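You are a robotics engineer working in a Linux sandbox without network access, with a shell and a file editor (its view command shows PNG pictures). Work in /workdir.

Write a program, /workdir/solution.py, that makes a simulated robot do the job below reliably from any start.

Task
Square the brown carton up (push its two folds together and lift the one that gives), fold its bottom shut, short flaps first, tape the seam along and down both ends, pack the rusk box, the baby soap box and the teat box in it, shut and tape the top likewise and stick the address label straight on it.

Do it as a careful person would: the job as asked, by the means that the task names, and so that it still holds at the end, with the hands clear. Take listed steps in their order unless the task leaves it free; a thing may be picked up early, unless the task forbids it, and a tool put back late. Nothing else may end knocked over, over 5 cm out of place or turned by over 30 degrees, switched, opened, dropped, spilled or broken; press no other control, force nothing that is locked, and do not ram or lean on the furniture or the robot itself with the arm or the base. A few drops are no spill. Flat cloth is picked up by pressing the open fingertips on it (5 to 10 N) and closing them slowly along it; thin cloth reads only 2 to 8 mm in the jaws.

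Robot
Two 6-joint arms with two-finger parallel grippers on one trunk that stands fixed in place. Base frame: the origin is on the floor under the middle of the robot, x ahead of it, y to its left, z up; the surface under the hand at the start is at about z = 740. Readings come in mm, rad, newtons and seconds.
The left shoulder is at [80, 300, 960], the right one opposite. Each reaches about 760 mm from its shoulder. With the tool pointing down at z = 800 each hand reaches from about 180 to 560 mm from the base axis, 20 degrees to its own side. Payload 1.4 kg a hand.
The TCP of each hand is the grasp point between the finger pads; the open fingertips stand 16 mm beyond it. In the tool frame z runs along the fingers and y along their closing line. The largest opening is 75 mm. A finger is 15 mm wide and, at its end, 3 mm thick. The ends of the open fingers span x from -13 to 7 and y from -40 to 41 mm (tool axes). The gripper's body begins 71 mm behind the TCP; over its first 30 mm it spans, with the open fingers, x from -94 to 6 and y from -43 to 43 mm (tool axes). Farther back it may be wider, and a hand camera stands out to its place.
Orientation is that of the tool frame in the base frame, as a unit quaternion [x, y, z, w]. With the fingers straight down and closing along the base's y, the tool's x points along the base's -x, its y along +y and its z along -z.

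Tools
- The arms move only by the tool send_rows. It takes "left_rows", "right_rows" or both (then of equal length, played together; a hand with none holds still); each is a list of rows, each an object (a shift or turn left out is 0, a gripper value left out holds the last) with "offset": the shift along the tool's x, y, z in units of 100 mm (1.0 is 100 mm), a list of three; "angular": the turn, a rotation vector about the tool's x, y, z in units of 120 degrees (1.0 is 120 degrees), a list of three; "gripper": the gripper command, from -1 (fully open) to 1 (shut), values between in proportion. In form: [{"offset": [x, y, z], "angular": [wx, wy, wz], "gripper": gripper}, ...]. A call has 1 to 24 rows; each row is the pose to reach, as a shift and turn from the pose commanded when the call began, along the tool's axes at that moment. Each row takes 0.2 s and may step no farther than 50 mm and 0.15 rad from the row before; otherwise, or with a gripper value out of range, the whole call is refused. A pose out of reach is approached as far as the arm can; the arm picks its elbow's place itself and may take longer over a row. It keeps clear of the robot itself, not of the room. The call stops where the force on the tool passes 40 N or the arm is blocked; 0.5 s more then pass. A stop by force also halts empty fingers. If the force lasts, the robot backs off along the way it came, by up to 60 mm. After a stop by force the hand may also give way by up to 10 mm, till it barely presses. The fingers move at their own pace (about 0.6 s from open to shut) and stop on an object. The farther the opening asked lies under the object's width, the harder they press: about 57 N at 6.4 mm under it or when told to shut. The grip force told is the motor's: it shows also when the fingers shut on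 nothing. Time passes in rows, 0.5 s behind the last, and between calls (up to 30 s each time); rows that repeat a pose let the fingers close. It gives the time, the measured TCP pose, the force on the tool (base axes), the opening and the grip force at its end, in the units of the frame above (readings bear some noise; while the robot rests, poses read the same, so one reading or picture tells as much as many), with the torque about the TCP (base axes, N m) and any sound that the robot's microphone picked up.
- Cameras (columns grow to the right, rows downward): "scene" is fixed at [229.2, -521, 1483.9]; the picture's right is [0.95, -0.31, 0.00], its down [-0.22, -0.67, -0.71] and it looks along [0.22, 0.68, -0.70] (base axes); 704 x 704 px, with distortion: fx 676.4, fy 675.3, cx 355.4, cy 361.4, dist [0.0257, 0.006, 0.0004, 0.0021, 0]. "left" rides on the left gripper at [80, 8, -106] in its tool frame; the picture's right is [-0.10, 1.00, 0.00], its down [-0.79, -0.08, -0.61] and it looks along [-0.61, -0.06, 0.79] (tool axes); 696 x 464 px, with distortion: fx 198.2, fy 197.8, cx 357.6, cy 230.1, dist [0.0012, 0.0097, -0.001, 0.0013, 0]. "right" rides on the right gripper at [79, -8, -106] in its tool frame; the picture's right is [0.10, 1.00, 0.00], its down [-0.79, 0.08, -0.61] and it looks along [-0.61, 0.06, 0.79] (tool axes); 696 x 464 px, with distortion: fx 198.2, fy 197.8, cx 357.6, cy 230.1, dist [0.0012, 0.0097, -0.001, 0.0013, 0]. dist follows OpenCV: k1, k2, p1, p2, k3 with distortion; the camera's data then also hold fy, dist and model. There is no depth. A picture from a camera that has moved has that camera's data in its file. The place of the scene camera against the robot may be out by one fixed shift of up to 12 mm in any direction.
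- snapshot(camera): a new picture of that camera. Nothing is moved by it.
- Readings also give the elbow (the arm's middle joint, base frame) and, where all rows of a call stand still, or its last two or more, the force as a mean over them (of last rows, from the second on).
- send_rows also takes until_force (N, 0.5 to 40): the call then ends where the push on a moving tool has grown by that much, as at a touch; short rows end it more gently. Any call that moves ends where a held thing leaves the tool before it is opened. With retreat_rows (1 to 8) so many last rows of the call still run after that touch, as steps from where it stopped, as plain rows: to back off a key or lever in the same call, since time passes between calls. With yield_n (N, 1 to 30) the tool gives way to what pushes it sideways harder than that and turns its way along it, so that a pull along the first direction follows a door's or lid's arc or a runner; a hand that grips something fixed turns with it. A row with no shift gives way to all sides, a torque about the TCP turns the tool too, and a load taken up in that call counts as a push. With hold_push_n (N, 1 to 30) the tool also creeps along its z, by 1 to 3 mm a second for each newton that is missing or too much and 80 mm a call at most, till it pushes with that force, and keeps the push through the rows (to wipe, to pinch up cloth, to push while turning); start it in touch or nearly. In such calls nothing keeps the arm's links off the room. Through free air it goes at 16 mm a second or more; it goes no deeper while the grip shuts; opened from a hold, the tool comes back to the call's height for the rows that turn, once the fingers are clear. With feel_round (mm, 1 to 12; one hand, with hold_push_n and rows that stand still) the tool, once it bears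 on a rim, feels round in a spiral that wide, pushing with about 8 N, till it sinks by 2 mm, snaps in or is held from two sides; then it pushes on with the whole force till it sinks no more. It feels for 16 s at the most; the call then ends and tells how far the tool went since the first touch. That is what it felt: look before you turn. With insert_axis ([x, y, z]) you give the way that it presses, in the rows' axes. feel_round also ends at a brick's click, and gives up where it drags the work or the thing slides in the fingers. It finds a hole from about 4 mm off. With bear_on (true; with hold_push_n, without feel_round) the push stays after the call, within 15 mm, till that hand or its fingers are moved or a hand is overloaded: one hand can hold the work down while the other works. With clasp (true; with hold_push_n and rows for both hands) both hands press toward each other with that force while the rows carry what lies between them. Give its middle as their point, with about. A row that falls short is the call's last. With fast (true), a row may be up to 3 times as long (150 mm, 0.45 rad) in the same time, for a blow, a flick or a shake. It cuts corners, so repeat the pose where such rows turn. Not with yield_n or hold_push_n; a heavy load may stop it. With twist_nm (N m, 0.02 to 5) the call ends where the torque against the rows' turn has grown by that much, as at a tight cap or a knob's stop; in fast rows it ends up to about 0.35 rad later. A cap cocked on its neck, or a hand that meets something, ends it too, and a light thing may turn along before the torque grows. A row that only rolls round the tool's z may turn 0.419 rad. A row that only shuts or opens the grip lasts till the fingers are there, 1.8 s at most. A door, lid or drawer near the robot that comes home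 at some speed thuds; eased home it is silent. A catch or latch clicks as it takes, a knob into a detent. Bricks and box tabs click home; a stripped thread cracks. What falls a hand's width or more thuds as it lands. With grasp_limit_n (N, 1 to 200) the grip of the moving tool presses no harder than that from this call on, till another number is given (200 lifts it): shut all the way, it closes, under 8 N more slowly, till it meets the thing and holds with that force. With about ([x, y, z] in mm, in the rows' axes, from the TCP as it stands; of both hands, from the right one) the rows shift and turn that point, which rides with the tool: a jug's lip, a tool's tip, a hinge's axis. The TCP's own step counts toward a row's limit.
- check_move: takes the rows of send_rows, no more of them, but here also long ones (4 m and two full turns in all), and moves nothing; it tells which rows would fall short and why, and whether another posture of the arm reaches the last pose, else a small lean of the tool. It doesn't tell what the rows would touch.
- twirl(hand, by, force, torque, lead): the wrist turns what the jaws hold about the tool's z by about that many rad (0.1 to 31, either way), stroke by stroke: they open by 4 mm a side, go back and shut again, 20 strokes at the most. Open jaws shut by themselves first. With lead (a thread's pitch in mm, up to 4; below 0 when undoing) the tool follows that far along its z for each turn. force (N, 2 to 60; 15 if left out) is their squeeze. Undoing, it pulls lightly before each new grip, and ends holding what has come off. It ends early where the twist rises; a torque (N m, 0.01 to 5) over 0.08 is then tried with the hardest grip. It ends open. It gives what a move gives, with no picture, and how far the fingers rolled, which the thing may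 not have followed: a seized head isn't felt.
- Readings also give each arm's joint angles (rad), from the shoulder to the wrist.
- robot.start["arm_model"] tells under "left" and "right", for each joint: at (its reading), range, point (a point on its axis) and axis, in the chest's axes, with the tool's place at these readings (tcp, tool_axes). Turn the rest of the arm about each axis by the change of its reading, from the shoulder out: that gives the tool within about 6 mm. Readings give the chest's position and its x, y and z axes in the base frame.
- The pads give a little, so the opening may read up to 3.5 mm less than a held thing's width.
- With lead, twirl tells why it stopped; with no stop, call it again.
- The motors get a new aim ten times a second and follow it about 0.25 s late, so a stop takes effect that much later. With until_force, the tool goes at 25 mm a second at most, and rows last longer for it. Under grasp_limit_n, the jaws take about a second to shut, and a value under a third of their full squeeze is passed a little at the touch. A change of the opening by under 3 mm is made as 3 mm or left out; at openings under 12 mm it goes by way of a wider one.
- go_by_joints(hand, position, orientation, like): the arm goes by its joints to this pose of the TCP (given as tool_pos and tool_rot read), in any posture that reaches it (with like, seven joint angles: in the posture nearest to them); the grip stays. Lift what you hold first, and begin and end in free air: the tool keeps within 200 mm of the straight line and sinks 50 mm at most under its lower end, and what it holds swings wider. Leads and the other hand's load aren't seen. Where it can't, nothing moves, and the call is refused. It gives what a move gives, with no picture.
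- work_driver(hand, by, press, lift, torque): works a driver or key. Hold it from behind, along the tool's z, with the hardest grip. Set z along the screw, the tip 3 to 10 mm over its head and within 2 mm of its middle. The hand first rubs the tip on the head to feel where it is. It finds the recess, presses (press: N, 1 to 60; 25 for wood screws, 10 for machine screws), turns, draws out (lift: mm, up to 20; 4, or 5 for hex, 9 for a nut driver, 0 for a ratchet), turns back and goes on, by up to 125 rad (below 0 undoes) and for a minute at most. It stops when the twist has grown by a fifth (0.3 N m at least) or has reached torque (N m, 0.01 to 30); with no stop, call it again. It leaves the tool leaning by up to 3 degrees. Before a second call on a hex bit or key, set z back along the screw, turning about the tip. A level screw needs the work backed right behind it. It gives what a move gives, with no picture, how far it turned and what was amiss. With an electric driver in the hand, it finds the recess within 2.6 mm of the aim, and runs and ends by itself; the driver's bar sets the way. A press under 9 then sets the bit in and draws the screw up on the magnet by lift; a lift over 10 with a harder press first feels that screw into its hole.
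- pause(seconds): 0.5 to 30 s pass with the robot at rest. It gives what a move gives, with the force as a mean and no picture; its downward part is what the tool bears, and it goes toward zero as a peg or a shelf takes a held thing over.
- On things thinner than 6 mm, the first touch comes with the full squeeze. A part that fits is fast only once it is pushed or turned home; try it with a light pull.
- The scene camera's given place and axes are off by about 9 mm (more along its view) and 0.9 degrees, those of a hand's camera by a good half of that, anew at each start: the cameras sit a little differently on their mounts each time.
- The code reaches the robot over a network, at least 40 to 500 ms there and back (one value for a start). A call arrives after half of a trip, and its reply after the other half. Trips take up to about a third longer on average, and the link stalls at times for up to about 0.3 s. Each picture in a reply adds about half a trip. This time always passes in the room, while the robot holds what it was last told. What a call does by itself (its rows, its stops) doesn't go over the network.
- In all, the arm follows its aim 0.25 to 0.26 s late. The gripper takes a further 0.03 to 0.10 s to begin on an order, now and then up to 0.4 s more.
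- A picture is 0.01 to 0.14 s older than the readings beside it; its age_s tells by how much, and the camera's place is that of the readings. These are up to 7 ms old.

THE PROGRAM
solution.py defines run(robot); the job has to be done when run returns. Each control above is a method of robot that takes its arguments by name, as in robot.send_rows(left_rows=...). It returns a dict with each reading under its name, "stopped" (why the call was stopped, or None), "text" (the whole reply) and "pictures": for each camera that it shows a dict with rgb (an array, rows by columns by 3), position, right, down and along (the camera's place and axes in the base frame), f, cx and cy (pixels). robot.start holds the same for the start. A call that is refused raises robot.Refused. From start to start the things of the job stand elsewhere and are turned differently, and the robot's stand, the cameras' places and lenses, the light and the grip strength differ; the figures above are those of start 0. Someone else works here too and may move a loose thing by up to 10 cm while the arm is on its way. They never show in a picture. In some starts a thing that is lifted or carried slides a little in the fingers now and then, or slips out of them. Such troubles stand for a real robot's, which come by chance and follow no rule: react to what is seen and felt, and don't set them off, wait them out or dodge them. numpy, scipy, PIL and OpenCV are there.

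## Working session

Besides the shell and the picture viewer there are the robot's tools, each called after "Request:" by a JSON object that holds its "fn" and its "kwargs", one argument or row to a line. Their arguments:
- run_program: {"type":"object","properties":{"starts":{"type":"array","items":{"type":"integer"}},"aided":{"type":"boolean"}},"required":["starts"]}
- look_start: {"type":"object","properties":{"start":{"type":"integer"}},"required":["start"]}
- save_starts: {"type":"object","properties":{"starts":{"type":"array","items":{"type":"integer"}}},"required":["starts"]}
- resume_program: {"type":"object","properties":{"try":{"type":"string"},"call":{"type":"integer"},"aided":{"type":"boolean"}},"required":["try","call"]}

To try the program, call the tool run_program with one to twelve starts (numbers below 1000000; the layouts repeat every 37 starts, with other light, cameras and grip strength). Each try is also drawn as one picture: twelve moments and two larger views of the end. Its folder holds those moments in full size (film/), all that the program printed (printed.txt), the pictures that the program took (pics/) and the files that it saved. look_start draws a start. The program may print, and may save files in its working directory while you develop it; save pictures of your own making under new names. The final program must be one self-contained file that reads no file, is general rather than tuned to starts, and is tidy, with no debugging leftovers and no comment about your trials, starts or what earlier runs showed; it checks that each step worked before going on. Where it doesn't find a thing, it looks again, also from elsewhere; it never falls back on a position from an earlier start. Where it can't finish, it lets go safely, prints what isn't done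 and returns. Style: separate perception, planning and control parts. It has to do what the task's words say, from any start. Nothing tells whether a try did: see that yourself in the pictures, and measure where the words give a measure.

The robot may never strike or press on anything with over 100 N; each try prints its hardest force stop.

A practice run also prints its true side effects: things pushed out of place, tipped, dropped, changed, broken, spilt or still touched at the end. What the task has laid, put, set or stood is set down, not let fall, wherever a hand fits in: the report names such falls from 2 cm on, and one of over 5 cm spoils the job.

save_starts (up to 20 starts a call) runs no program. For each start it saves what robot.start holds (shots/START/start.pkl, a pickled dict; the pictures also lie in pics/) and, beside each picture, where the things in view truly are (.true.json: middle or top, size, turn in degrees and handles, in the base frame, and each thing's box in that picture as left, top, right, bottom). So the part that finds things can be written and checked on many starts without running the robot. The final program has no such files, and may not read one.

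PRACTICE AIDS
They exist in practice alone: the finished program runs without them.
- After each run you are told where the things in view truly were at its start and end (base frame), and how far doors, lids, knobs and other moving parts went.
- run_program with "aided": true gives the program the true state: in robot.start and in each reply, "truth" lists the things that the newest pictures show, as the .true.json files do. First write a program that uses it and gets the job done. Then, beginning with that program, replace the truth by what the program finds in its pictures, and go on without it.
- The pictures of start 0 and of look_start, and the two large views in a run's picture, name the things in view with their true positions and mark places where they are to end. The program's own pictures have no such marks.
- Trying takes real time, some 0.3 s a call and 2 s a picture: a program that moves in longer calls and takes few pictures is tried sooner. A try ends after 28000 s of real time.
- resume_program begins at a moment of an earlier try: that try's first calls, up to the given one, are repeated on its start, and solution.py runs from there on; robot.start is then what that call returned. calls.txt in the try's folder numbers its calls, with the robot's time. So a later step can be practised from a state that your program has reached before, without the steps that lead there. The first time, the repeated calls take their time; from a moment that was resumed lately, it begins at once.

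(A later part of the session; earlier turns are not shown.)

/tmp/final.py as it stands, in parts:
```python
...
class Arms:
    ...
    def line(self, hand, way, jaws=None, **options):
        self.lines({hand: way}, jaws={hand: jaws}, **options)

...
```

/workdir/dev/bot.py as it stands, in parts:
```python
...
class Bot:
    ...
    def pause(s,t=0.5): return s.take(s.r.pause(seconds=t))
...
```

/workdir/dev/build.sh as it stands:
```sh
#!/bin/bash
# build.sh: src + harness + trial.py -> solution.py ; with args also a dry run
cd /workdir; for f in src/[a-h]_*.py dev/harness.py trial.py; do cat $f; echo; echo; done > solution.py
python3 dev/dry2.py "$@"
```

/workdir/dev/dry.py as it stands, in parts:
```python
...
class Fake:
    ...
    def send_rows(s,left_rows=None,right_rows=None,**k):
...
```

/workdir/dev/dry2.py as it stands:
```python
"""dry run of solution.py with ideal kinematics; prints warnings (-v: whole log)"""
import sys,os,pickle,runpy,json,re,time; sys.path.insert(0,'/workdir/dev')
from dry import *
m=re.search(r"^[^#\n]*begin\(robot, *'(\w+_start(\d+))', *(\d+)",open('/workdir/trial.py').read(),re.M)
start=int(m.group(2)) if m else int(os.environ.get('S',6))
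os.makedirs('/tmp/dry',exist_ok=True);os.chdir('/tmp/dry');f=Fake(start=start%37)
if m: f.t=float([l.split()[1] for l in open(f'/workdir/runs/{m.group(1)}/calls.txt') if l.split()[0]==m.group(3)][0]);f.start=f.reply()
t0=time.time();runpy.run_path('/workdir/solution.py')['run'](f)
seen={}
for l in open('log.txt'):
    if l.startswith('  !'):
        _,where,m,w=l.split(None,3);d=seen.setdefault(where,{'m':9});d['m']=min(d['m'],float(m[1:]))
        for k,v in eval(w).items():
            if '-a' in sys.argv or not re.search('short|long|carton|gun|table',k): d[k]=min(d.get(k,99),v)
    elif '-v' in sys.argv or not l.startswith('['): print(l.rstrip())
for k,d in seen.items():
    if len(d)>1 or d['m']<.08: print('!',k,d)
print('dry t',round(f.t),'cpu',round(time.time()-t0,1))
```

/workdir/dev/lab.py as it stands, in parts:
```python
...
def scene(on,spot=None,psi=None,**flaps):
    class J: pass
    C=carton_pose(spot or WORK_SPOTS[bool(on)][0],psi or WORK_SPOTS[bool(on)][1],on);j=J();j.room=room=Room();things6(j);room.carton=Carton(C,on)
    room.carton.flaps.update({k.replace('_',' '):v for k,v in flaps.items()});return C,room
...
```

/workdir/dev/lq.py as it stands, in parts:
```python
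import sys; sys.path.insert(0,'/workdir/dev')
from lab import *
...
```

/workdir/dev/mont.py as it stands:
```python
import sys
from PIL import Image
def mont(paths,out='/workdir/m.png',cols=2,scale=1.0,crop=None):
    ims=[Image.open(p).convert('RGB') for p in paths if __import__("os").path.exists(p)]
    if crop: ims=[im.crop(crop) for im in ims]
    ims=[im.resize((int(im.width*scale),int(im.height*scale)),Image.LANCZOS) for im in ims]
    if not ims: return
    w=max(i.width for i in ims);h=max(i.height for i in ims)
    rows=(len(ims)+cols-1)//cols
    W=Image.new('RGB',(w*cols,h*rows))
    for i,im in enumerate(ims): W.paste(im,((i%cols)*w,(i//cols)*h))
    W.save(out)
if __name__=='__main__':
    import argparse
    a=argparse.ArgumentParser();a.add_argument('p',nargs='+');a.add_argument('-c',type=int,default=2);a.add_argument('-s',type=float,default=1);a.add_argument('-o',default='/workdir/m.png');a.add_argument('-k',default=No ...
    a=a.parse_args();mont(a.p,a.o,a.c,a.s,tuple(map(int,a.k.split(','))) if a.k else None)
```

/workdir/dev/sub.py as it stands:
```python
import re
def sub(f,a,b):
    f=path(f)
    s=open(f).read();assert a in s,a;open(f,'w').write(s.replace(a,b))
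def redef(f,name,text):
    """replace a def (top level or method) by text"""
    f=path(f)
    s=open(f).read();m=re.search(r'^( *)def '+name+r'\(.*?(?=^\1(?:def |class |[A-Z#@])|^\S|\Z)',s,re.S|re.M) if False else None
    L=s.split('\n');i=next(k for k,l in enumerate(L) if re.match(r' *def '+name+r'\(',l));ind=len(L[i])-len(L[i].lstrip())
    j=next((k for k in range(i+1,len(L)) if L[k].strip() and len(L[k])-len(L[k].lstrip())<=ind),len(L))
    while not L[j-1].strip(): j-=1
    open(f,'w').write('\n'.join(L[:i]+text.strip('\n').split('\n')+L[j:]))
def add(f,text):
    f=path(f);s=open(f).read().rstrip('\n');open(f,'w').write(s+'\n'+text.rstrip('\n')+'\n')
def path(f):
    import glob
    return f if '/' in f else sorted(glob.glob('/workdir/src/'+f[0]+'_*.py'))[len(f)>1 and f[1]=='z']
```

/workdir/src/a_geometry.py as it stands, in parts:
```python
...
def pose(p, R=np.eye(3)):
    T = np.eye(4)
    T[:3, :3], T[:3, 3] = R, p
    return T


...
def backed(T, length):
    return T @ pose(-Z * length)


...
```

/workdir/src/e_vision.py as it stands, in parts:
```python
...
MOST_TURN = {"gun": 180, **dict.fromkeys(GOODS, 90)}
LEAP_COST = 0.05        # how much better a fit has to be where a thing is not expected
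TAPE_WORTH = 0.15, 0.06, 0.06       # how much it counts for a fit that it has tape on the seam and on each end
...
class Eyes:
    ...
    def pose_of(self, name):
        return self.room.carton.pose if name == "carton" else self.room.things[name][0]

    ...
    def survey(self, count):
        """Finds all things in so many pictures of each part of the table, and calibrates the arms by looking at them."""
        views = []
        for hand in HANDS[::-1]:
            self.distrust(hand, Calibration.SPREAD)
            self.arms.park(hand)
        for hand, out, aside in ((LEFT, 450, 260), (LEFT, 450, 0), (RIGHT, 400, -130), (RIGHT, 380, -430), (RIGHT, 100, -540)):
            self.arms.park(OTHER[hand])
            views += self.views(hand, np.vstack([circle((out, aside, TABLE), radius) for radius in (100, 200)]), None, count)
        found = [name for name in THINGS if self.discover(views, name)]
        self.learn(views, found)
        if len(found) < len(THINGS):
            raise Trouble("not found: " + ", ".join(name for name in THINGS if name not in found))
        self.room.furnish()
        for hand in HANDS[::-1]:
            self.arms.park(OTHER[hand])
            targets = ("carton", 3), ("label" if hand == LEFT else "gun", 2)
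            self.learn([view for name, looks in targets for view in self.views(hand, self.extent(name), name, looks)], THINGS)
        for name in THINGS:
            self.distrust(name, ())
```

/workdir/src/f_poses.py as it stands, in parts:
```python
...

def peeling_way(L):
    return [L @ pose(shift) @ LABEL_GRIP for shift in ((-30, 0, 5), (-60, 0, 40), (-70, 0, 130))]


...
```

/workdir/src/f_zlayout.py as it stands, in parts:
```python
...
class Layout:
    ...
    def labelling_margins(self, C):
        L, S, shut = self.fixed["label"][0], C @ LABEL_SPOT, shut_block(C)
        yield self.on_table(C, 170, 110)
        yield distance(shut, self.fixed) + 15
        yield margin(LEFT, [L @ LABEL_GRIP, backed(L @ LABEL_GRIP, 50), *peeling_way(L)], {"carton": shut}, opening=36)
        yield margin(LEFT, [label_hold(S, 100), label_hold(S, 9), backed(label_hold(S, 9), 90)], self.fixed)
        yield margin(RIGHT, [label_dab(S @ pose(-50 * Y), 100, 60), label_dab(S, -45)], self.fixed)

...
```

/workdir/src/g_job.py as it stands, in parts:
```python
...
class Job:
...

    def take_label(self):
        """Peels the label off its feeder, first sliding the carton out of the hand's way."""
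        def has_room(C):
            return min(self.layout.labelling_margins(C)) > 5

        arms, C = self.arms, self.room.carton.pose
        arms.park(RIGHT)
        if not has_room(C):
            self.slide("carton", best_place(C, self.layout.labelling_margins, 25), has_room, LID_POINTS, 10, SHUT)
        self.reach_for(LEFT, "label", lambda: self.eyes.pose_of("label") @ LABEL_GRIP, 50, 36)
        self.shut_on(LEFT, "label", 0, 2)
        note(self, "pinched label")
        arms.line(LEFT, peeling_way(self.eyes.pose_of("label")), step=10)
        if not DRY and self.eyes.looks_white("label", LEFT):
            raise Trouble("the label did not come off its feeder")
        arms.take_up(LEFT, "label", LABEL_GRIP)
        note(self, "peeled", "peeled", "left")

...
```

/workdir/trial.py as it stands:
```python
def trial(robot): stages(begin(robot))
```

Request:
{"fn": "resume_program", "kwargs": {
  "try": "103_start25916",
  "call": 448
}}

```text
start 25916: the program ran to its end; ended at 850 s after 17 calls; force stops 0; side effects: none; picture: runs/106_start25916/film.png
truly, at the start (base frame, mm): brown carton middle [436.0, 5.0, 742.0], turned -90.0 degrees; rusk box middle [318.0, 225.0, 760.0], turned -104.0 degrees; brown carton inside top [391.0, 5.0, 818.0], turned -90.0 degrees; baby soap box middle [441.0, 220.0, 756.0], turned -90.0 degrees; teat box middle [392.0, 394.0, 760.0], turned -53.0 degrees; address label middle [570.0, 240.0, 815.0], turned -90.0 degrees; brown carton front bottom flap middle [347.0, 5.0, 742.0], turned to 0.0 degrees (shut 90.0, open 0.0); brown carton left bottom flap middle [351.0, 40.0, 748.0], turned to 0.0 degrees (shut 90.0, open 0.0); brown carton back bottom flap middle [347.0, -145.0, 751.0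], turned to 0.0 degrees (shut 90.0, open 0.0); brown carton left wall middle [436.0, 40.0, 748.0], turned to 2.0 degrees (shut 90.0, open 0.0); brown carton back wall middle [436.0, -145.0, 751.0], turned to 178.0 degrees (shut 90.0, open 0.0); brown carton front top flap middle [525.0, 5.0, 742.0], turned to 0.0 degrees (shut 90.0, open 0.0); brown carton left top flap middle [521.0, 40.0, 748.0], turned to 0.0 degrees (shut 90.0, open 0.0); brown carton back top flap middle [525.0, -145.0, 751.0], turned to 0.0 degrees (shut 90.0, open 0.0); label feeder middle [596.0, 240.0, 777.0], turned -90.0 degrees
truly, at the end (base frame, mm): brown carton middle [414.0, -129.0, 792.0], turned 132.0 degrees; address label middle [573.0, 246.0, 815.0], turned -84.0 degrees; blue tape gun middle [398.0, -440.0, 769.0], turned -96.0 degrees; label feeder middle [596.0, 240.0, 777.0], turned -90.0 degrees; brown carton right wall middle [396.0, 6.0, 792.0], turned to 88.9 degrees (shut 90.0, open 0.0); brown carton right top flap middle [422.0, -22.0, 839.0], turned to 90.0 degrees (shut 90.0, open 0.0); brown carton front top flap middle [443.0, -104.0, 843.0], turned to 90.3 degrees (shut 90.0, open 0.0); brown carton left top flap middle [519.0, -132.0, 839.0], turned to 90.0 degrees (shut 90.0, open 0.0); brown carton left wall middle [545.0, -160.0, 792.0], turned to 88.9 degrees (shut 90.0, open 0.0); brown carton back top flap middle [499.0, -50.0, 843.0], turned to 90.3 degrees (shut 90.0, open 0.0); brown carton back wall middle [527.0, -25.0, 792.0], turned to 91.1 degrees (shut 90.0, open 0.0); brown carton front bottom flap middle [443.0, -104.0, 742.0], turned to 90.0 degrees (shut 90.0, open 0.0)
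truly, parts that move: brown carton front bottom flap turns from 90 (shut) to 0 (open) degrees: 0 at the start, 0 to 90 on the way, 90 at the end; brown carton left bottom flap turns from 90 (shut) to 0 (open) degrees: 0 at the start, 0 to 0 on the way, 0 at the end; brown carton back bottom flap turns from 90 (shut) to 0 (open) degrees: 0 at the start, 0 to 0 on the way, 0 at the end; brown carton left wall turns from 90 (shut) to 0 (open) degrees: 2 at the start, 2 to 88.9 on the way, 88.9 at the end; brown carton back wall turns from 90 (shut) to 0 (open) degrees: 178 at the start, 91.1 to 178 on the way, 91.1 at the end; brown carton front top flap turns from 90 (shut) to 0 (open) degrees: 0 at the start, 0 to 90.3 on the way, 90.3 at the end; brown carton left top flap turns from 90 (shut) to 0 (open) degrees: 0 at the start, 0 to 90 on the way, 90 at the end; brown carton back top flap turns from 90 (shut) to 0 (open) degrees: 0 at the start, 0 to 90.3 on the way, 90.3 at the end
start [506.8 239.  830. ] [-3.  0.  2.] 36.0 None []
back [500.2 238.6 829.3] [-3.  1.  5.] 36.0 None []
shut [500.  238.6 828.9] [-0. -0. -0.] 0.0 stopped in row 1 (left hand): the held thing left the tool; the commanded pose is now the measured one []
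pull [491.9 238.6 827.1] [ 4. -1. -4.] 0.0 None []
pull [485.5 238.3 828.7] [ 4. -0. -3.] 0.0 None []
pull [477.6 239.2 830.5] [ 3. -0. -4.] 0.0 None []
pull [470.1 239.2 831.4] [ 3.  0. -4.] 0.0 None []
pull [462.4 238.6 834. ] [ 4. -1. -4.] 0.0 None []
pull [455.6 238.9 833.4] [ 3. -0. -4.] 0.0 None []
```

```bash
cd /workdir; python3 - <<'E'
import cv2,glob,numpy as np
g=lambda im:(255*(im/255.)**0.55).astype(np.uint8)
up=lambda im,k:cv2.resize(g(im),None,fx=k,fy=k,interpolation=cv2.INTER_CUBIC)
P=sorted(glob.glob('runs/106_start25916/pics/*left.png'))
ims=[up(cv2.imread(P[1])[110:270,300:420],3)]+[up(cv2.imread(sorted(glob.glob(f'runs/{r}_start25916/pics/*scene.png'))[0])[220:340,270:390],4) for r in (105,106)]
cv2.imwrite('m.png',np.hstack(ims))
E
grep -n "def hand_balls" -A14 src/c_room.py src/b_arm.py | cut -c1-190
```

```text
src/b_arm.py:135:def hand_balls(opening):
src/b_arm.py-136-    """The hand as rows of x, y, z and radius in the tool frame."""
src/b_arm.py-137-    balls = []
src/b_arm.py-138-    for z, thick, x0 in ((15, 1.5, -8), (5, 3.5, -13), (-10, 6.5, -20), (-25, 12, -33), (-40, 18, -52), (-55, 24, -78)):
src/b_arm.py-139-        for x in np.linspace(x0, 7, 2 if z > -20 else 4):
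src/b_arm.py-140-            balls += [(x, side * (opening / 2 + y), z, 0) for side in (-1, 1) for y in (0, thick)]
src/b_arm.py-141-    balls += [(x, y, z, 0) for z in (-71, -101) for x in np.linspace(-94, 6, 5) for y in np.linspace(-50, 50, 5)]
src/b_arm.py-142-    balls += [(-44, 0, z, 35) for z in (-120, -145, -170)] + [(x, 0, x / 6 - 125, 6) for x in (10, 35, 60)]
src/b_arm.py-143-    return np.array(balls + [(84, 0, -112, 20)], float)
src/b_arm.py-144-
src/b_arm.py-145-
src/b_arm.py-146-def arm_balls(hand, q, tool_balls):
src/b_arm.py-147-    """Centres (rows of q x balls x 3) and radii of the balls that cover a hand and its arm."""
src/b_arm.py-148-    T, axes, points = chain(hand, np.atleast_2d(q))
src/b_arm.py-149-    wrist_motor = points[:, None, 4] + 53 * SIDE[hand] * axes[:, None, 4]
```

View /workdir/m.png

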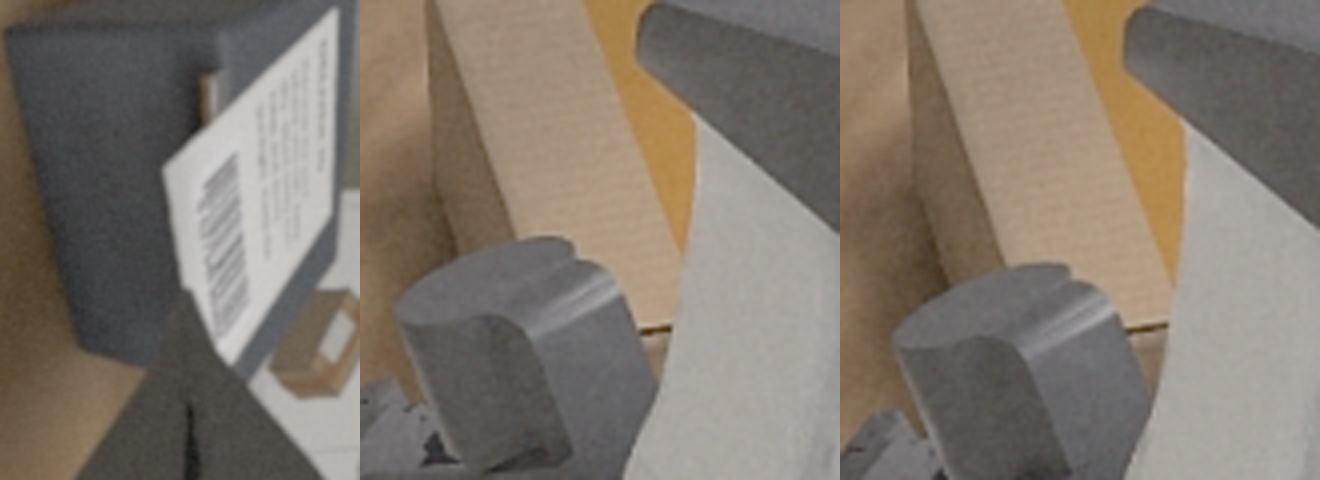

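```bash
cd /workdir; cat > /tmp/lt.py <<'E'
import numpy as np
from scipy.spatial.transform import Rotation
def run(robot):
    def show(tag,r):
        print(tag,np.round(r['left_tool_pos'],1),np.round(r['left_contact_force']),r['left_width'],r['stopped'])
    r=robot.pause(seconds=0.5)
    R=Rotation.from_quat(r['left_tool_rot']).as_matrix()
    go=lambda *P,**k: robot.send_rows(left_rows=[{'offset':(R.T@p/100).tolist(),**k} for p in P])
    go([-30,0,17],gripper=1-42/37.5); show('at',go(*[np.array([30+DX,0,DZ-17])*f for f in (.33,.66,1)]))
    show('shut',robot.send_rows(left_rows=[{'gripper':1}],grasp_limit_n=200))
    show('pull',go([-10,0,1],[-20,0,2],[-30,0,3]))
    show('pull',go(*[[-3*k,0,10*k] for k in range(1,13)]))
E
(cat /tmp/lt.py; echo "DX,DZ=10,7") > solution.py
```

```text
(no output)
```

Request:
{"fn": "resume_program", "kwargs": {
  "try": "103_start25916",
  "call": 448
}}

```text
start 25916: the program ran to its end; ended at 847 s after 6 calls; force stops 0; side effects: parcel label is still touched; picture: runs/107_start25916/film.png
truly, at the start (base frame, mm): brown carton middle [436.0, 5.0, 742.0], turned -90.0 degrees; rusk box middle [318.0, 225.0, 760.0], turned -104.0 degrees; brown carton inside top [391.0, 5.0, 818.0], turned -90.0 degrees; baby soap box middle [441.0, 220.0, 756.0], turned -90.0 degrees; teat box middle [392.0, 394.0, 760.0], turned -53.0 degrees; address label middle [570.0, 240.0, 815.0], turned -90.0 degrees; brown carton front bottom flap middle [347.0, 5.0, 742.0], turned to 0.0 degrees (shut 90.0, open 0.0); brown carton left bottom flap middle [351.0, 40.0, 748.0], turned to 0.0 degrees (shut 90.0, open 0.0); brown carton back bottom flap middle [347.0, -145.0, 751.0], turned to 0.0 degrees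 (shut 90.0, open 0.0); brown carton left wall middle [436.0, 40.0, 748.0], turned to 2.0 degrees (shut 90.0, open 0.0); brown carton back wall middle [436.0, -145.0, 751.0], turned to 178.0 degrees (shut 90.0, open 0.0); brown carton front top flap middle [525.0, 5.0, 742.0], turned to 0.0 degrees (shut 90.0, open 0.0); brown carton left top flap middle [521.0, 40.0, 748.0], turned to 0.0 degrees (shut 90.0, open 0.0); brown carton back top flap middle [525.0, -145.0, 751.0], turned to 0.0 degrees (shut 90.0, open 0.0); label feeder middle [596.0, 240.0, 777.0], turned -90.0 degrees
truly, at the end (base frame, mm): brown carton middle [414.0, -129.0, 792.0], turned 132.0 degrees; address label middle [497.0, 240.0, 919.0], turned -91.0 degrees; blue tape gun middle [398.0, -440.0, 769.0], turned -96.0 degrees; label feeder middle [596.0, 240.0, 777.0], turned -90.0 degrees; brown carton right top flap middle [422.0, -22.0, 839.0], turned to 90.0 degrees (shut 90.0, open 0.0); brown carton right wall middle [396.0, 6.0, 792.0], turned to 88.9 degrees (shut 90.0, open 0.0); brown carton front top flap middle [443.0, -104.0, 843.0], turned to 90.3 degrees (shut 90.0, open 0.0); brown carton left top flap middle [519.0, -132.0, 839.0], turned to 90.0 degrees (shut 90.0, open 0.0); brown carton left wall middle [545.0, -160.0, 792.0], turned to 88.9 degrees (shut 90.0, open 0.0); brown carton back top flap middle [499.0, -50.0, 843.0], turned to 90.3 degrees (shut 90.0, open 0.0); brown carton back wall middle [527.0, -25.0, 792.0], turned to 91.1 degrees (shut 90.0, open 0.0); carton leaflet middle [795.0, -29.0, 873.0], turned -91.0 degrees
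truly, parts that move: brown carton front bottom flap turns from 90 (shut) to 0 (open) degrees: 0 at the start, 0 to 90 on the way, 90 at the end; brown carton left bottom flap turns from 90 (shut) to 0 (open) degrees: 0 at the start, 0 to 0 on the way, 0 at the end; brown carton back bottom flap turns from 90 (shut) to 0 (open) degrees: 0 at the start, 0 to 0 on the way, 0 at the end; brown carton left wall turns from 90 (shut) to 0 (open) degrees: 2 at the start, 2 to 88.9 on the way, 88.9 at the end; brown carton back wall turns from 90 (shut) to 0 (open) degrees: 178 at the start, 91.1 to 178 on the way, 91.1 at the end; brown carton front top flap turns from 90 (shut) to 0 (open) degrees: 0 at the start, 0 to 90.3 on the way, 90.3 at the end; brown carton left top flap turns from 90 (shut) to 0 (open) degrees: 0 at the start, 0 to 90 on the way, 90 at the end; brown carton back top flap turns from 90 (shut) to 0 (open) degrees: 0 at the start, 0 to 90.3 on the way, 90.3 at the end
at [517.8 236.1 839.9] [-4.  0.  4.] 42.0 None
shut [518.5 236.3 840.7] [-1.  1.  1.] 0.2 None
pull [489.3 235.9 841.1] [ 2. -0. -4.] 0.2 None
pull [451.6 235.8 960.9] [ 2.  1. -4.] 0.2 None
```

```bash
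cd /workdir; (cat /tmp/lt.py; echo "DX,DZ=-3,7") > solution.py
```

```text
(no output)
```

Request:
{"fn": "resume_program", "kwargs": {
  "try": "103_start25916",
  "call": 448
}}

```text
start 25916: the program ran to its end; ended at 847 s after 6 calls; force stops 0; side effects: parcel label is still touched; picture: runs/108_start25916/film.png
truly, at the start (base frame, mm): brown carton middle [436.0, 5.0, 742.0], turned -90.0 degrees; rusk box middle [318.0, 225.0, 760.0], turned -104.0 degrees; brown carton inside top [391.0, 5.0, 818.0], turned -90.0 degrees; baby soap box middle [441.0, 220.0, 756.0], turned -90.0 degrees; teat box middle [392.0, 394.0, 760.0], turned -53.0 degrees; address label middle [570.0, 240.0, 815.0], turned -90.0 degrees; brown carton front bottom flap middle [347.0, 5.0, 742.0], turned to 0.0 degrees (shut 90.0, open 0.0); brown carton left bottom flap middle [351.0, 40.0, 748.0], turned to 0.0 degrees (shut 90.0, open 0.0); brown carton back bottom flap middle [347.0, -145.0, 751.0], turned to 0.0 degrees (shut 90.0, open 0.0); brown carton left wall middle [436.0, 40.0, 748.0], turned to 2.0 degrees (shut 90.0, open 0.0); brown carton back wall middle [436.0, -145.0, 751.0], turned to 178.0 degrees (shut 90.0, open 0.0); brown carton front top flap middle [525.0, 5.0, 742.0], turned to 0.0 degrees (shut 90.0, open 0.0); brown carton left top flap middle [521.0, 40.0, 748.0], turned to 0.0 degrees (shut 90.0, open 0.0); brown carton back top flap middle [525.0, -145.0, 751.0], turned to 0.0 degrees (shut 90.0, open 0.0); label feeder middle [596.0, 240.0, 777.0], turned -90.0 degrees
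truly, at the end (base frame, mm): brown carton middle [414.0, -129.0, 792.0], turned 132.0 degrees; address label middle [492.0, 240.0, 914.0], turned -91.0 degrees; blue tape gun middle [398.0, -440.0, 769.0], turned -96.0 degrees; label feeder middle [596.0, 240.0, 777.0], turned -90.0 degrees; brown carton right top flap middle [422.0, -22.0, 839.0], turned to 90.0 degrees (shut 90.0, open 0.0); brown carton right wall middle [396.0, 6.0, 792.0], turned to 88.9 degrees (shut 90.0, open 0.0); brown carton front top flap middle [443.0, -104.0, 843.0], turned to 90.3 degrees (shut 90.0, open 0.0); brown carton left top flap middle [519.0, -132.0, 839.0], turned to 90.0 degrees (shut 90.0, open 0.0); brown carton left wall middle [545.0, -160.0, 792.0], turned to 88.9 degrees (shut 90.0, open 0.0); brown carton back top flap middle [499.0, -50.0, 843.0], turned to 90.3 degrees (shut 90.0, open 0.0); brown carton back wall middle [527.0, -25.0, 792.0], turned to 91.1 degrees (shut 90.0, open 0.0); brown carton front bottom flap middle [443.0, -104.0, 742.0], turned to 90.0 degrees (shut 90.0, open 0.0)
truly, parts that move: brown carton front bottom flap turns from 90 (shut) to 0 (open) degrees: 0 at the start, 0 to 90 on the way, 90 at the end; brown carton left bottom flap turns from 90 (shut) to 0 (open) degrees: 0 at the start, 0 to 0 on the way, 0 at the end; brown carton back bottom flap turns from 90 (shut) to 0 (open) degrees: 0 at the start, 0 to 0 on the way, 0 at the end; brown carton left wall turns from 90 (shut) to 0 (open) degrees: 2 at the start, 2 to 88.9 on the way, 88.9 at the end; brown carton back wall turns from 90 (shut) to 0 (open) degrees: 178 at the start, 91.1 to 178 on the way, 91.1 at the end; brown carton front top flap turns from 90 (shut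) to 0 (open) degrees: 0 at the start, 0 to 90.3 on the way, 90.3 at the end; brown carton left top flap turns from 90 (shut) to 0 (open) degrees: 0 at the start, 0 to 90 on the way, 90 at the end; brown carton back top flap turns from 90 (shut) to 0 (open) degrees: 0 at the start, 0 to 90.3 on the way, 90.3 at the end
at [504.7 237.  839.9] [-3.  0.  3.] 42.0 None
shut [506.8 236.6 843. ] [-1.  1.  2.] 0.0 None
pull [475.4 236.4 839.9] [ 2. -0. -3.] 0.0 None
pull [438.5 235.5 960.5] [ 1.  1. -4.] 0.0 None
```

```bash
cd /workdir; python3 - <<'E'
import sys; sys.path.insert(0,'/workdir/dev')
from sub import *
sub('f','''def peeling_way(L):
    return [L @ pose(shift) @ LABEL_GRIP for shift in ((-30, 0, 5), (-60, 0, 40), (-70, 0, 130))]
''','''def label_pinch(L):
    """Jaws round the waiting label's end, high enough that they do not pry it against the feeder's edge."""
    return L @ pose((5, 0, 8)) @ LABEL_GRIP


def peeling_way(L):
    return [L @ pose(shift) @ LABEL_GRIP for shift in ((-30, 0, 13), (-60, 0, 40), (-70, 0, 130))]
''')
sub('fz','[L @ LABEL_GRIP, backed(L @ LABEL_GRIP, 50), *peeling_way(L)], {"carton": shut}, opening=36)','[label_pinch(L), backed(label_pinch(L), 50), *peeling_way(L)], {"carton": shut}, opening=46)')
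sub('g','''lambda: self.eyes.pose_of("label") @ LABEL_GRIP, 50, 36)''','''lambda: label_pinch(self.eyes.pose_of("label")), 50, 46)''')
sub('g','''        arms.line(LEFT, peeling_way(self.eyes.pose_of("label")), step=10)
''','''        self.peel_label()
''')
sub('g','''    def take_label(self):''','''    def peel_label(self):
        """After a stop it keeps hold and draws again, more slowly, since the glue has the fingers already."""
        way = peeling_way(self.eyes.pose_of("label"))
        try:
            self.arms.line(LEFT, way, step=7)
        except Trouble:
            self.arms.line(LEFT, way, step=3)

    def take_label(self):''')
E
grep -n "def take_label" -A20 src/g_job.py | tail -12; python3 dev/mont.py runs/103_start3700/pics/00[57]_left.png runs/103_start33335/pics/005_left.png runs/103_start44430/pics/005_left.png -c 2 -s 0.75
```

```text
570-        self.reach_for(LEFT, "label", lambda: label_pinch(self.eyes.pose_of("label")), 50, 46)
571-        self.shut_on(LEFT, "label", 0, 2)
572-        note(self, "pinched label")
573-        self.peel_label()
574-        if not DRY and self.eyes.looks_white("label", LEFT):
575-            raise Trouble("the label did not come off its feeder")
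576-        arms.take_up(LEFT, "label", LABEL_GRIP)
577-        note(self, "peeled", "peeled", "left")
578-
579-    def lay_label(self):
580-        """Lays the label down from its free end, where the right fingertips pin it while the left ones let go."""
581-        arms, carton = self.arms, self.room.carton
```

View /workdir/m.png

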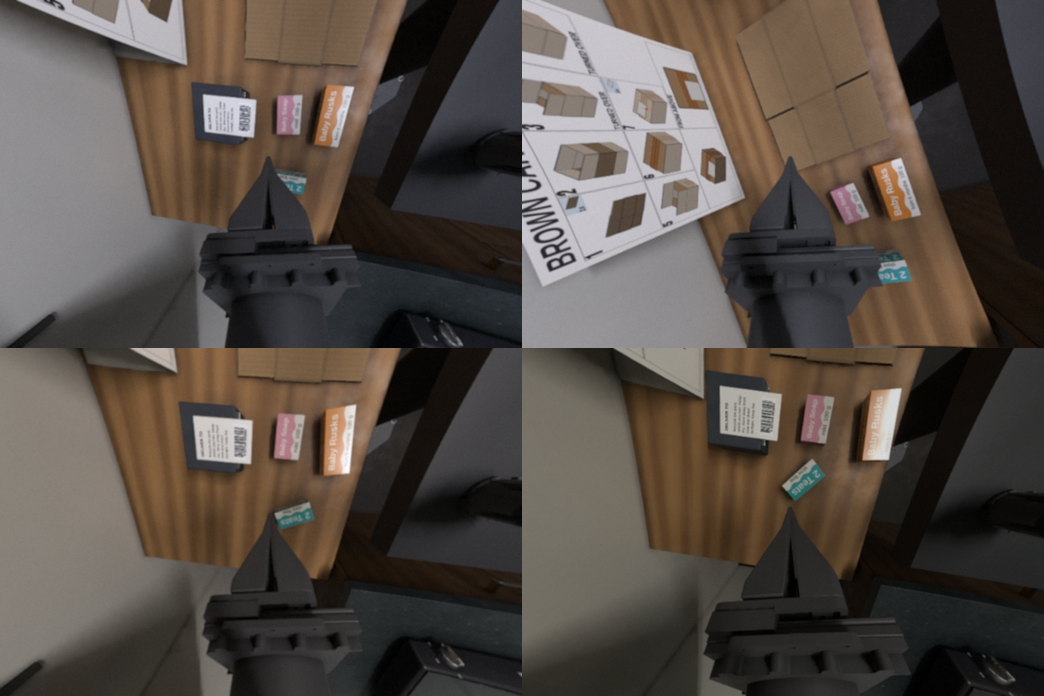

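```bash
cd /workdir; python3 - <<'E'
import sys; sys.path.insert(0,'/workdir/dev')
from sub import *
sub('e','''        for hand, out, aside in ((LEFT, 450, 260), (LEFT, 450, 0), (RIGHT, 400, -130), (RIGHT, 380, -430), (RIGHT, 100, -540)):
''','''        for hand, out, aside in TABLE_PARTS:
''')
sub('e','''LEAP_COST = 0.05''','''TABLE_PARTS = (LEFT, 350, 330), (LEFT, 450, 260), (LEFT, 450, 0), (RIGHT, 400, -130), (RIGHT, 380, -430), (RIGHT, 100, -540)
LEAP_COST = 0.05''')
E
for S in 0 1 33; do S=$S dev/build.sh 2>&1 | grep -E "survey|label|dry t|Error|FAIL" | cut -c1-150; done
```

```text
== take the label: call 451 t 860
== stick the label on: call 474 t 901
! reach_for:1680 {'m': 0.28, 'l:label': 6}
! shut_on:1688 {'m': 0.39, 'l:label': 6}
! peel_label:2211 {'m': 0.17, 'l:label': 8}
! lay_label:2239 {'m': 0.37, 'l:other arm': 6}
dry t 928 cpu 14.6
== take the label: call 527 t 980
== stick the label on: call 550 t 1021
! reach_for:1680 {'m': 0.33, 'l:label': 6}
! shut_on:1688 {'m': 0.33, 'l:label': 6}
! peel_label:2211 {'m': 0.43, 'l:label': 8}
! lay_label:2239 {'m': 0.47, 'l:other arm': 6}
dry t 1057 cpu 42.0
== take the label: call 548 t 1010
== stick the label on: call 571 t 1051
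! reach_for:1680 {'m': 0.45, 'l:label': 6}
! shut_on:1688 {'m': 0.45, 'l:label': 6}
! peel_label:2211 {'m': 0.44, 'l:label': 8}
! lay_label:2239 {'m': 0.19, 'l:other arm': 6}
! lay_label:2247 {'m': 0.7, 'l:stand': 5}
dry t 1082 cpu 28.5
```

Request:
{"fn": "run_program", "kwargs": {
  "starts": [87,25916,22215,29633,3700],
  "aided": true
}}

```text
start 87: the program ran to its end; ended at 503 s after 220 calls; force stops 0; side effects: none; picture: runs/109_start87/film.png
truly, at the start (base frame, mm): brown carton middle [486.0, -45.0, 742.0], turned -90.0 degrees; rusk box middle [385.0, 176.0, 760.0], turned -86.0 degrees; brown carton inside top [441.0, -45.0, 818.0], turned -90.0 degrees; baby soap box middle [487.0, 170.0, 756.0], turned -90.0 degrees; teat box middle [455.0, 320.0, 760.0], turned -109.0 degrees; address label middle [620.0, 190.0, 815.0], turned -90.0 degrees; brown carton left bottom flap middle [401.0, -10.0, 748.0], turned to 0.0 degrees (shut 90.0, open 0.0); brown carton front bottom flap middle [397.0, -45.0, 742.0], turned to 0.0 degrees (shut 90.0, open 0.0); brown carton back bottom flap middle [397.0, -195.0, 751.0], turned to 0.0 degrees (shut 90.0, open 0.0); brown carton left wall middle [486.0, -10.0, 748.0], turned to 2.0 degrees (shut 90.0, open 0.0); brown carton right bottom flap middle [401.0, -230.0, 744.0], turned to -0.0 degrees (shut 90.0, open 0.0); brown carton back wall middle [486.0, -195.0, 751.0], turned to 178.0 degrees (shut 90.0, open 0.0); brown carton right wall middle [486.0, -230.0, 744.0], turned to 2.0 degrees (shut 90.0, open 0.0); brown carton left top flap middle [571.0, -10.0, 748.0], turned to 0.0 degrees (shut 90.0, open 0.0); label feeder middle [646.0, 190.0, 777.0], turned -90.0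 degrees; brown carton front top flap middle [575.0, -45.0, 742.0], turned to 0.0 degrees (shut 90.0, open 0.0)
truly, at the end (base frame, mm): brown carton middle [260.0, -97.0, 861.0], turned -89.0 degrees; rusk box middle [385.0, 176.0, 760.0], turned -86.0 degrees; brown carton inside top [335.0, -96.0, 908.0], turned -89.0 degrees; baby soap box middle [487.0, 170.0, 756.0], turned -90.0 degrees; teat box middle [455.0, 320.0, 760.0], turned -109.0 degrees; address label middle [620.0, 190.0, 815.0], turned -90.0 degrees; blue tape gun middle [398.0, -443.0, 769.0], turned -95.0 degrees; brown carton right wall middle [339.0, -207.0, 864.0], turned to 90.4 degrees (shut 90.0, open 0.0); brown carton right bottom flap middle [336.0, -169.0, 913.0], turned to 86.6 degrees (shut 90.0, open 0.0); brown carton right top flap middle [342.0, -207.0, 779.0], turned to -0.4 degrees (shut 90.0, open 0.0); brown carton back bottom flap middle [381.0, -94.0, 940.0], turned to 50.7 degrees (shut 90.0, open 0.0); brown carton back wall middle [414.0, -93.0, 867.0], turned to 89.6 degrees (shut 90.0, open 0.0); brown carton front bottom flap middle [278.0, -97.0, 944.0], turned to 33.8 degrees (shut 90.0, open 0.0); brown carton back top flap middle [416.0, -93.0, 778.0], turned to 1.3 degrees (shut 90.0, open 0.0); brown carton left wall middle [335.0, 17.0, 864.0], turned to 90.4 degrees (shut 90.0, open 0.0); brown carton front top flap middle [264.0, -97.0, 772.0], turned to 0.7 degrees (shut 90.0, open 0.0)
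truly, parts that move: brown carton left bottom flap turns from 90 (shut) to 0 (open) degrees: 0 at the start, -8.5 to 160.5 on the way, 87.4 at the end; brown carton front bottom flap turns from 90 (shut) to 0 (open) degrees: 0 at the start, 0 to 67.2 on the way, 33.8 at the end; brown carton back bottom flap turns from 90 (shut) to 0 (open) degrees: 0 at the start, -1.4 to 90.3 on the way, 50.7 at the end; brown carton left wall turns from 90 (shut) to 0 (open) degrees: 2 at the start, 2 to 135 on the way, 90.4 at the end; brown carton right bottom flap turns from 90 (shut) to 0 (open) degrees: -0 at the start, -0 to 95.3 on the way, 86.6 at the end; brown carton back wall turns from 90 (shut) to 0 (open) degrees: 178 at the start, 45 to 178 on the way, 89.6 at the end; brown carton right wall turns from 90 (shut) to 0 (open) degrees: 2 at the start, 2 to 135 on the way, 90.4 at the end; brown carton left top flap turns from 90 (shut) to 0 (open) degrees: 0 at the start, 0 to 0.1 on the way, 0.1 at the end
Trying to fold the bottom: the jaws did not get the flap
Trying to fold the bottom: the jaws did not get the flap
Trying to fold the bottom: the near long flap does not give
Trying to fold the bottom: the carton is not to be seen

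start 25916: the program ran to its end; ended at 905 s after 508 calls; force stops 0; side effects: none; picture: runs/109_start25916/film.png
truly, at the start (base frame, mm): brown carton middle [436.0, 5.0, 742.0], turned -90.0 degrees; rusk box middle [318.0, 225.0, 760.0], turned -104.0 degrees; brown carton inside top [391.0, 5.0, 818.0], turned -90.0 degrees; baby soap box middle [441.0, 220.0, 756.0], turned -90.0 degrees; teat box middle [392.0, 394.0, 760.0], turned -53.0 degrees; address label middle [570.0, 240.0, 815.0], turned -90.0 degrees; brown carton front bottom flap middle [347.0, 5.0, 742.0], turned to 0.0 degrees (shut 90.0, open 0.0); brown carton left bottom flap middle [351.0, 40.0, 748.0], turned to 0.0 degrees (shut 90.0, open 0.0); brown carton back bottom flap middle [347.0, -145.0, 751.0], turned to 0.0 degrees (shut 90.0, open 0.0); brown carton left wall middle [436.0, 40.0, 748.0], turned to 2.0 degrees (shut 90.0, open 0.0); brown carton back wall middle [436.0, -145.0, 751.0], turned to 178.0 degrees (shut 90.0, open 0.0); brown carton front top flap middle [525.0, 5.0, 742.0], turned to 0.0 degrees (shut 90.0, open 0.0); brown carton left top flap middle [521.0, 40.0, 748.0], turned to 0.0 degrees (shut 90.0, open 0.0); brown carton back top flap middle [525.0, -145.0, 751.0], turned to 0.0 degrees (shut 90.0, open 0.0); label feeder middle [596.0, 240.0, 777.0], turned -90.0 degrees
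truly, at the end (base frame, mm): brown carton middle [412.0, -129.0, 792.0], turned 132.0 degrees; address label middle [452.0, -102.0, 845.0], turned -139.0 degrees; blue tape gun middle [448.0, -419.0, 769.0], turned 1.0 degrees; brown carton front top flap middle [441.0, -103.0, 843.0], turned to 90.3 degrees (shut 90.0, open 0.0); brown carton left top flap middle [517.0, -131.0, 839.0], turned to 89.9 degrees (shut 90.0, open 0.0); brown carton left wall middle [543.0, -159.0, 792.0], turned to 88.8 degrees (shut 90.0, open 0.0); label feeder middle [596.0, 240.0, 777.0], turned -90.0 degrees; brown carton front bottom flap middle [441.0, -103.0, 742.0], turned to 90.0 degrees (shut 90.0, open 0.0); brown carton back top flap middle [496.0, -49.0, 843.0], turned to 90.2 degrees (shut 90.0, open 0.0); brown carton right wall middle [394.0, 7.0, 792.0], turned to 88.8 degrees (shut 90.0, open 0.0); brown carton right top flap middle [420.0, -21.0, 839.0], turned to 90.0 degrees (shut 90.0, open 0.0); brown carton back wall middle [525.0, -24.0, 792.0], turned to 91.2 degrees (shut 90.0, open 0.0)
truly, parts that move: brown carton front bottom flap turns from 90 (shut) to 0 (open) degrees: 0 at the start, -0.2 to 90.3 on the way, 90 at the end; brown carton left bottom flap turns from 90 (shut) to 0 (open) degrees: 0 at the start, -8.2 to 155.6 on the way, 89.7 at the end; brown carton back bottom flap turns from 90 (shut) to 0 (open) degrees: 0 at the start, -1.4 to 90.3 on the way, 90 at the end; brown carton left wall turns from 90 (shut) to 0 (open) degrees: 2 at the start, 2 to 135 on the way, 88.8 at the end; brown carton back wall turns from 90 (shut) to 0 (open) degrees: 178 at the start, 45 to 178 on the way, 91.2 at the end; brown carton front top flap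 turns from 90 (shut) to 0 (open) degrees: 0 at the start, -3.3 to 90.3 on the way, 90.3 at the end; brown carton left top flap turns from 90 (shut) to 0 (open) degrees: 0 at the start, -1.9 to 91.5 on the way, 89.9 at the end; brown carton back top flap turns from 90 (shut) to 0 (open) degrees: 0 at the start, -2.9 to 90.3 on the way, 90.2 at the end

start 22215: the program ran to its end; ended at 1087 s after 588 calls; force stops 0; side effects: none; picture: runs/109_start22215/film.png
truly, at the start (base frame, mm): brown carton middle [312.0, -163.0, 742.0], turned -135.0 degrees; rusk box middle [395.0, 68.0, 760.0], turned -137.0 degrees; brown carton inside top [280.0, -132.0, 818.0], turned -135.0 degrees; baby soap box middle [467.0, -15.0, 756.0], turned -135.0 degrees; teat box middle [565.0, 126.0, 760.0], turned 120.0 degrees; address label middle [573.0, -92.0, 815.0], turned -135.0 degrees; brown carton front top flap middle [375.0, -226.0, 742.0], turned to 0.0 degrees (shut 90.0, open 0.0); brown carton left top flap middle [397.0, -199.0, 748.0], turned to 0.0 degrees (shut 90.0, open 0.0); brown carton left wall middle [337.0, -139.0, 748.0], turned to 2.0 degrees (shut 90.0, open 0.0); brown carton back top flap middle [269.0, -332.0, 751.0], turned to 0.0 degrees (shut 90.0, open 0.0); brown carton back wall middle [206.0, -269.0, 751.0], turned to 178.0 degrees (shut 90.0, open 0.0); brown carton front bottom flap middle [249.0, -101.0, 742.0], turned to 0.0 degrees (shut 90.0, open 0.0); brown carton left bottom flap middle [277.0, -79.0, 748.0], turned to 0.0 degrees (shut 90.0, open 0.0); brown carton back bottom flap middle [143.0, -207.0, 751.0], turned to 0.0 degrees (shut 90.0, open 0.0); carton leaflet middle [532.0, -455.0, 873.0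], turned -136.0 degrees; label feeder middle [591.0, -110.0, 777.0], turned -135.0 degrees
truly, at the end (base frame, mm): brown carton middle [326.0, -262.0, 792.0], turned 120.0 degrees; address label middle [367.0, -235.0, 845.0], turned -150.0 degrees; brown carton left top flap middle [428.0, -286.0, 839.0], turned to 89.9 degrees (shut 90.0, open 0.0); brown carton front top flap middle [359.0, -243.0, 843.0], turned to 90.3 degrees (shut 90.0, open 0.0); brown carton left wall middle [448.0, -318.0, 792.0], turned to 88.6 degrees (shut 90.0, open 0.0); carton leaflet middle [532.0, -455.0, 873.0], turned -136.0 degrees; brown carton back top flap middle [423.0, -201.0, 843.0], turned to 90.2 degrees (shut 90.0, open 0.0); brown carton right top flap middle [354.0, -158.0, 839.0], turned to 90.0 degrees (shut 90.0, open 0.0); brown carton back wall middle [456.0, -181.0, 792.0], turned to 91.4 degrees (shut 90.0, open 0.0); brown carton back bottom flap middle [423.0, -201.0, 742.0], turned to 90.0 degrees (shut 90.0, open 0.0); brown carton right wall middle [335.0, -125.0, 792.0], turned to 88.6 degrees (shut 90.0, open 0.0); label feeder middle [591.0, -110.0, 777.0], turned -135.0 degrees; blue tape gun middle [39.0, -521.0, 769.0], turned -27.0 degrees
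truly, parts that move: brown carton front top flap turns from 90 (shut) to 0 (open) degrees: 0 at the start, -1.1 to 90.3 on the way, 90.3 at the end; brown carton left top flap turns from 90 (shut) to 0 (open) degrees: 0 at the start, -1.1 to 92.5 on the way, 89.9 at the end; brown carton left wall turns from 90 (shut) to 0 (open) degrees: 2 at the start, 2 to 135 on the way, 88.6 at the end; brown carton back top flap turns from 90 (shut) to 0 (open) degrees: 0 at the start, -0.8 to 90.3 on the way, 90.2 at the end; brown carton back wall turns from 90 (shut) to 0 (open) degrees: 178 at the start, 45 to 178 on the way, 91.4 at the end; brown carton front bottom flap turns from 90 (shut) to 0 (open) degrees: 0 at the start, -2.2 to 90.3 on the way, 90 at the end; brown carton left bottom flap turns from 90 (shut) to 0 (open) degrees: 0 at the start, -9.4 to 160 on the way, 89.7 at the end; brown carton back bottom flap turns from 90 (shut) to 0 (open) degrees: 0 at the start, -1.4 to 90.3 on the way, 90 at the end

start 29633: the program ran to its end; ended at 1095 s after 613 calls; force stops 0; side effects: none; picture: runs/109_start29633/film.png
truly, at the start (base frame, mm): brown carton middle [382.0, -234.0, 742.0], turned -135.0 degrees; rusk box middle [457.0, -5.0, 760.0], turned -136.0 degrees; brown carton inside top [351.0, -203.0, 818.0], turned -135.0 degrees; baby soap box middle [542.0, -82.0, 756.0], turned -143.0 degrees; teat box middle [628.0, 58.0, 760.0], turned -152.0 degrees; address label middle [643.0, -163.0, 815.0], turned -135.0 degrees; brown carton back wall middle [276.0, -340.0, 751.0], turned to 178.0 degrees (shut 90.0, open 0.0); brown carton back bottom flap middle [214.0, -277.0, 751.0], turned to 0.0 degrees (shut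 90.0, open 0.0); brown carton right bottom flap middle [192.0, -305.0, 744.0], turned to -0.0 degrees (shut 90.0, open 0.0); brown carton front bottom flap middle [320.0, -171.0, 742.0], turned to 0.0 degrees (shut 90.0, open 0.0); brown carton left wall middle [407.0, -209.0, 748.0], turned to 2.0 degrees (shut 90.0, open 0.0); brown carton left bottom flap middle [347.0, -149.0, 748.0], turned to 0.0 degrees (shut 90.0, open 0.0); brown carton back top flap middle [339.0, -403.0, 751.0], turned to 0.0 degrees (shut 90.0, open 0.0); brown carton front top flap middle [445.0, -297.0, 742.0], turned to 0.0 degrees (shut 90.0, open 0.0); brown carton left top flap middle [467.0, -269.0, 748.0], turned to 0.0 degrees (shut 90.0, open 0.0); blue tape gun middle [114.0, -585.0, 769.0], turned -33.0 degrees
truly, at the end (base frame, mm): brown carton middle [340.0, -262.0, 792.0], turned 132.0 degrees; address label middle [377.0, -237.0, 845.0], turned -139.0 degrees; brown carton left top flap middle [446.0, -265.0, 839.0], turned to 89.9 degrees (shut 90.0, open 0.0); brown carton front top flap middle [368.0, -236.0, 843.0], turned to 90.2 degrees (shut 90.0, open 0.0); brown carton left wall middle [472.0, -293.0, 792.0], turned to 89.6 degrees (shut 90.0, open 0.0); brown carton back top flap middle [425.0, -184.0, 843.0], turned to 90.2 degrees (shut 90.0, open 0.0); brown carton right top flap middle [347.0, -155.0, 839.0], turned to 89.9 degrees (shut 90.0, open 0.0); brown carton back wall middle [453.0, -158.0, 792.0], turned to 90.4 degrees (shut 90.0, open 0.0); carton leaflet middle [598.0, -518.0, 873.0], turned -139.0 degrees; brown carton back bottom flap middle [425.0, -184.0, 742.0], turned to 90.0 degrees (shut 90.0, open 0.0); brown carton right wall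 middle [321.0, -127.0, 792.0], turned to 89.6 degrees (shut 90.0, open 0.0); blue tape gun middle [113.0, -585.0, 769.0], turned -32.0 degrees; label feeder middle [662.0, -181.0, 777.0], turned -135.0 degrees
truly, parts that move: brown carton back wall turns from 90 (shut) to 0 (open) degrees: 178 at the start, 45 to 178 on the way, 90.4 at the end; brown carton back bottom flap turns from 90 (shut) to 0 (open) degrees: 0 at the start, -1.4 to 90.3 on the way, 90 at the end; brown carton right bottom flap turns from 90 (shut) to 0 (open) degrees: -0 at the start, -0 to 97.5 on the way, 89.7 at the end; brown carton front bottom flap turns from 90 (shut) to 0 (open) degrees: 0 at the start, -1.4 to 90.3 on the way, 90 at the end; brown carton left wall turns from 90 (shut) to 0 (open) degrees: 2 at the start, 2 to 135 on the way, 89.6 at the end; brown carton left bottom flap turns from 90 (shut) to 0 (open) degrees: 0 at the start, -9.7 to 158.6 on the way, 89.7 at the end; brown carton back top flap turns from 90 (shut) to 0 (open) degrees: 0 at the start, -0.9 to 90.3 on the way, 90.2 at the end; brown carton front top flap turns from 90 (shut) to 0 (open) degrees: 0 at the start, -4.2 to 90.3 on the way, 90.2 at the end

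start 3700: the program ran to its end; ended at 897 s after 524 calls; force stops 0; side effects: none; picture: runs/109_start3700/film.png
truly, at the start (base frame, mm): brown carton middle [386.0, 55.0, 742.0], turned -90.0 degrees; rusk box middle [296.0, 270.0, 760.0], turned -90.0 degrees; brown carton inside top [341.0, 55.0, 818.0], turned -90.0 degrees; baby soap box middle [392.0, 275.0, 756.0], turned -84.0 degrees; teat box middle [370.0, 444.0, 760.0], turned -2.0 degrees; address label middle [520.0, 290.0, 815.0], turned -90.0 degrees; brown carton front bottom flap middle [297.0, 55.0, 742.0], turned to 0.0 degrees (shut 90.0, open 0.0); brown carton left bottom flap middle [301.0, 90.0, 748.0], turned to 0.0 degrees (shut 90.0, open 0.0); brown carton back bottom flap middle [297.0, -95.0, 751.0], turned to 0.0 degrees (shut 90.0, open 0.0); brown carton left wall middle [386.0, 90.0, 748.0], turned to 2.0 degrees (shut 90.0, open 0.0); brown carton right bottom flap middle [301.0, -130.0, 744.0], turned to -0.0 degrees (shut 90.0, open 0.0); brown carton back wall middle [386.0, -95.0, 751.0], turned to 178.0 degrees (shut 90.0, open 0.0); brown carton right wall middle [386.0, -130.0, 744.0], turned to 2.0 degrees (shut 90.0, open 0.0); brown carton left top flap middle [471.0, 90.0, 748.0], turned to 0.0 degrees (shut 90.0, open 0.0); brown carton front top flap middle [475.0, 55.0, 742.0], turned to 0.0 degrees (shut 90.0, open 0.0); brown carton back top flap middle [475.0, -95.0, 751.0], turned to 0.0 degrees (shut 90.0, open 0.0)
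truly, at the end (base frame, mm): brown carton middle [420.0, -131.0, 792.0], turned 133.0 degrees; address label middle [452.0, -98.0, 846.0], turned -137.0 degrees; blue tape gun middle [453.0, -391.0, 769.0], turned 12.0 degrees; label feeder middle [546.0, 290.0, 777.0], turned -90.0 degrees; brown carton front top flap middle [448.0, -105.0, 843.0], turned to 90.3 degrees (shut 90.0, open 0.0); brown carton left top flap middle [526.0, -132.0, 839.0], turned to 89.9 degrees (shut 90.0, open 0.0); brown carton left wall middle [552.0, -160.0, 792.0], turned to 89.0 degrees (shut 90.0, open 0.0); brown carton front bottom flap middle [448.0, -105.0, 742.0], turned to 90.0 degrees (shut 90.0, open 0.0); brown carton back top flap middle [504.0, -51.0, 843.0], turned to 90.2 degrees (shut 90.0, open 0.0); brown carton right top flap middle [426.0, -24.0, 839.0], turned to 90.0 degrees (shut 90.0, open 0.0); brown carton right wall middle [400.0, 4.0, 792.0], turned to 89.0 degrees (shut 90.0, open 0.0); brown carton back wall middle [532.0, -25.0, 792.0], turned to 91.0 degrees (shut 90.0, open 0.0)
truly, parts that move: brown carton front bottom flap turns from 90 (shut) to 0 (open) degrees: 0 at the start, -1.4 to 90.3 on the way, 90 at the end; brown carton left bottom flap turns from 90 (shut) to 0 (open) degrees: 0 at the start, -9.4 to 161.2 on the way, 89.7 at the end; brown carton back bottom flap turns from 90 (shut) to 0 (open) degrees: 0 at the start, -1.4 to 90.3 on the way, 90 at the end; brown carton left wall turns from 90 (shut) to 0 (open) degrees: 2 at the start, 2 to 135 on the way, 89 at the end; brown carton right bottom flap turns from 90 (shut) to 0 (open) degrees: -0 at the start, -0 to 92.1 on the way, 89.7 at the end; brown carton back wall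 turns from 90 (shut) to 0 (open) degrees: 178 at the start, 45 to 178 on the way, 91 at the end; brown carton right wall turns from 90 (shut) to 0 (open) degrees: 2 at the start, 2 to 135 on the way, 89 at the end; brown carton left top flap turns from 90 (shut) to 0 (open) degrees: 0 at the start, -1.1 to 90.8 on the way, 89.9 at the end
```

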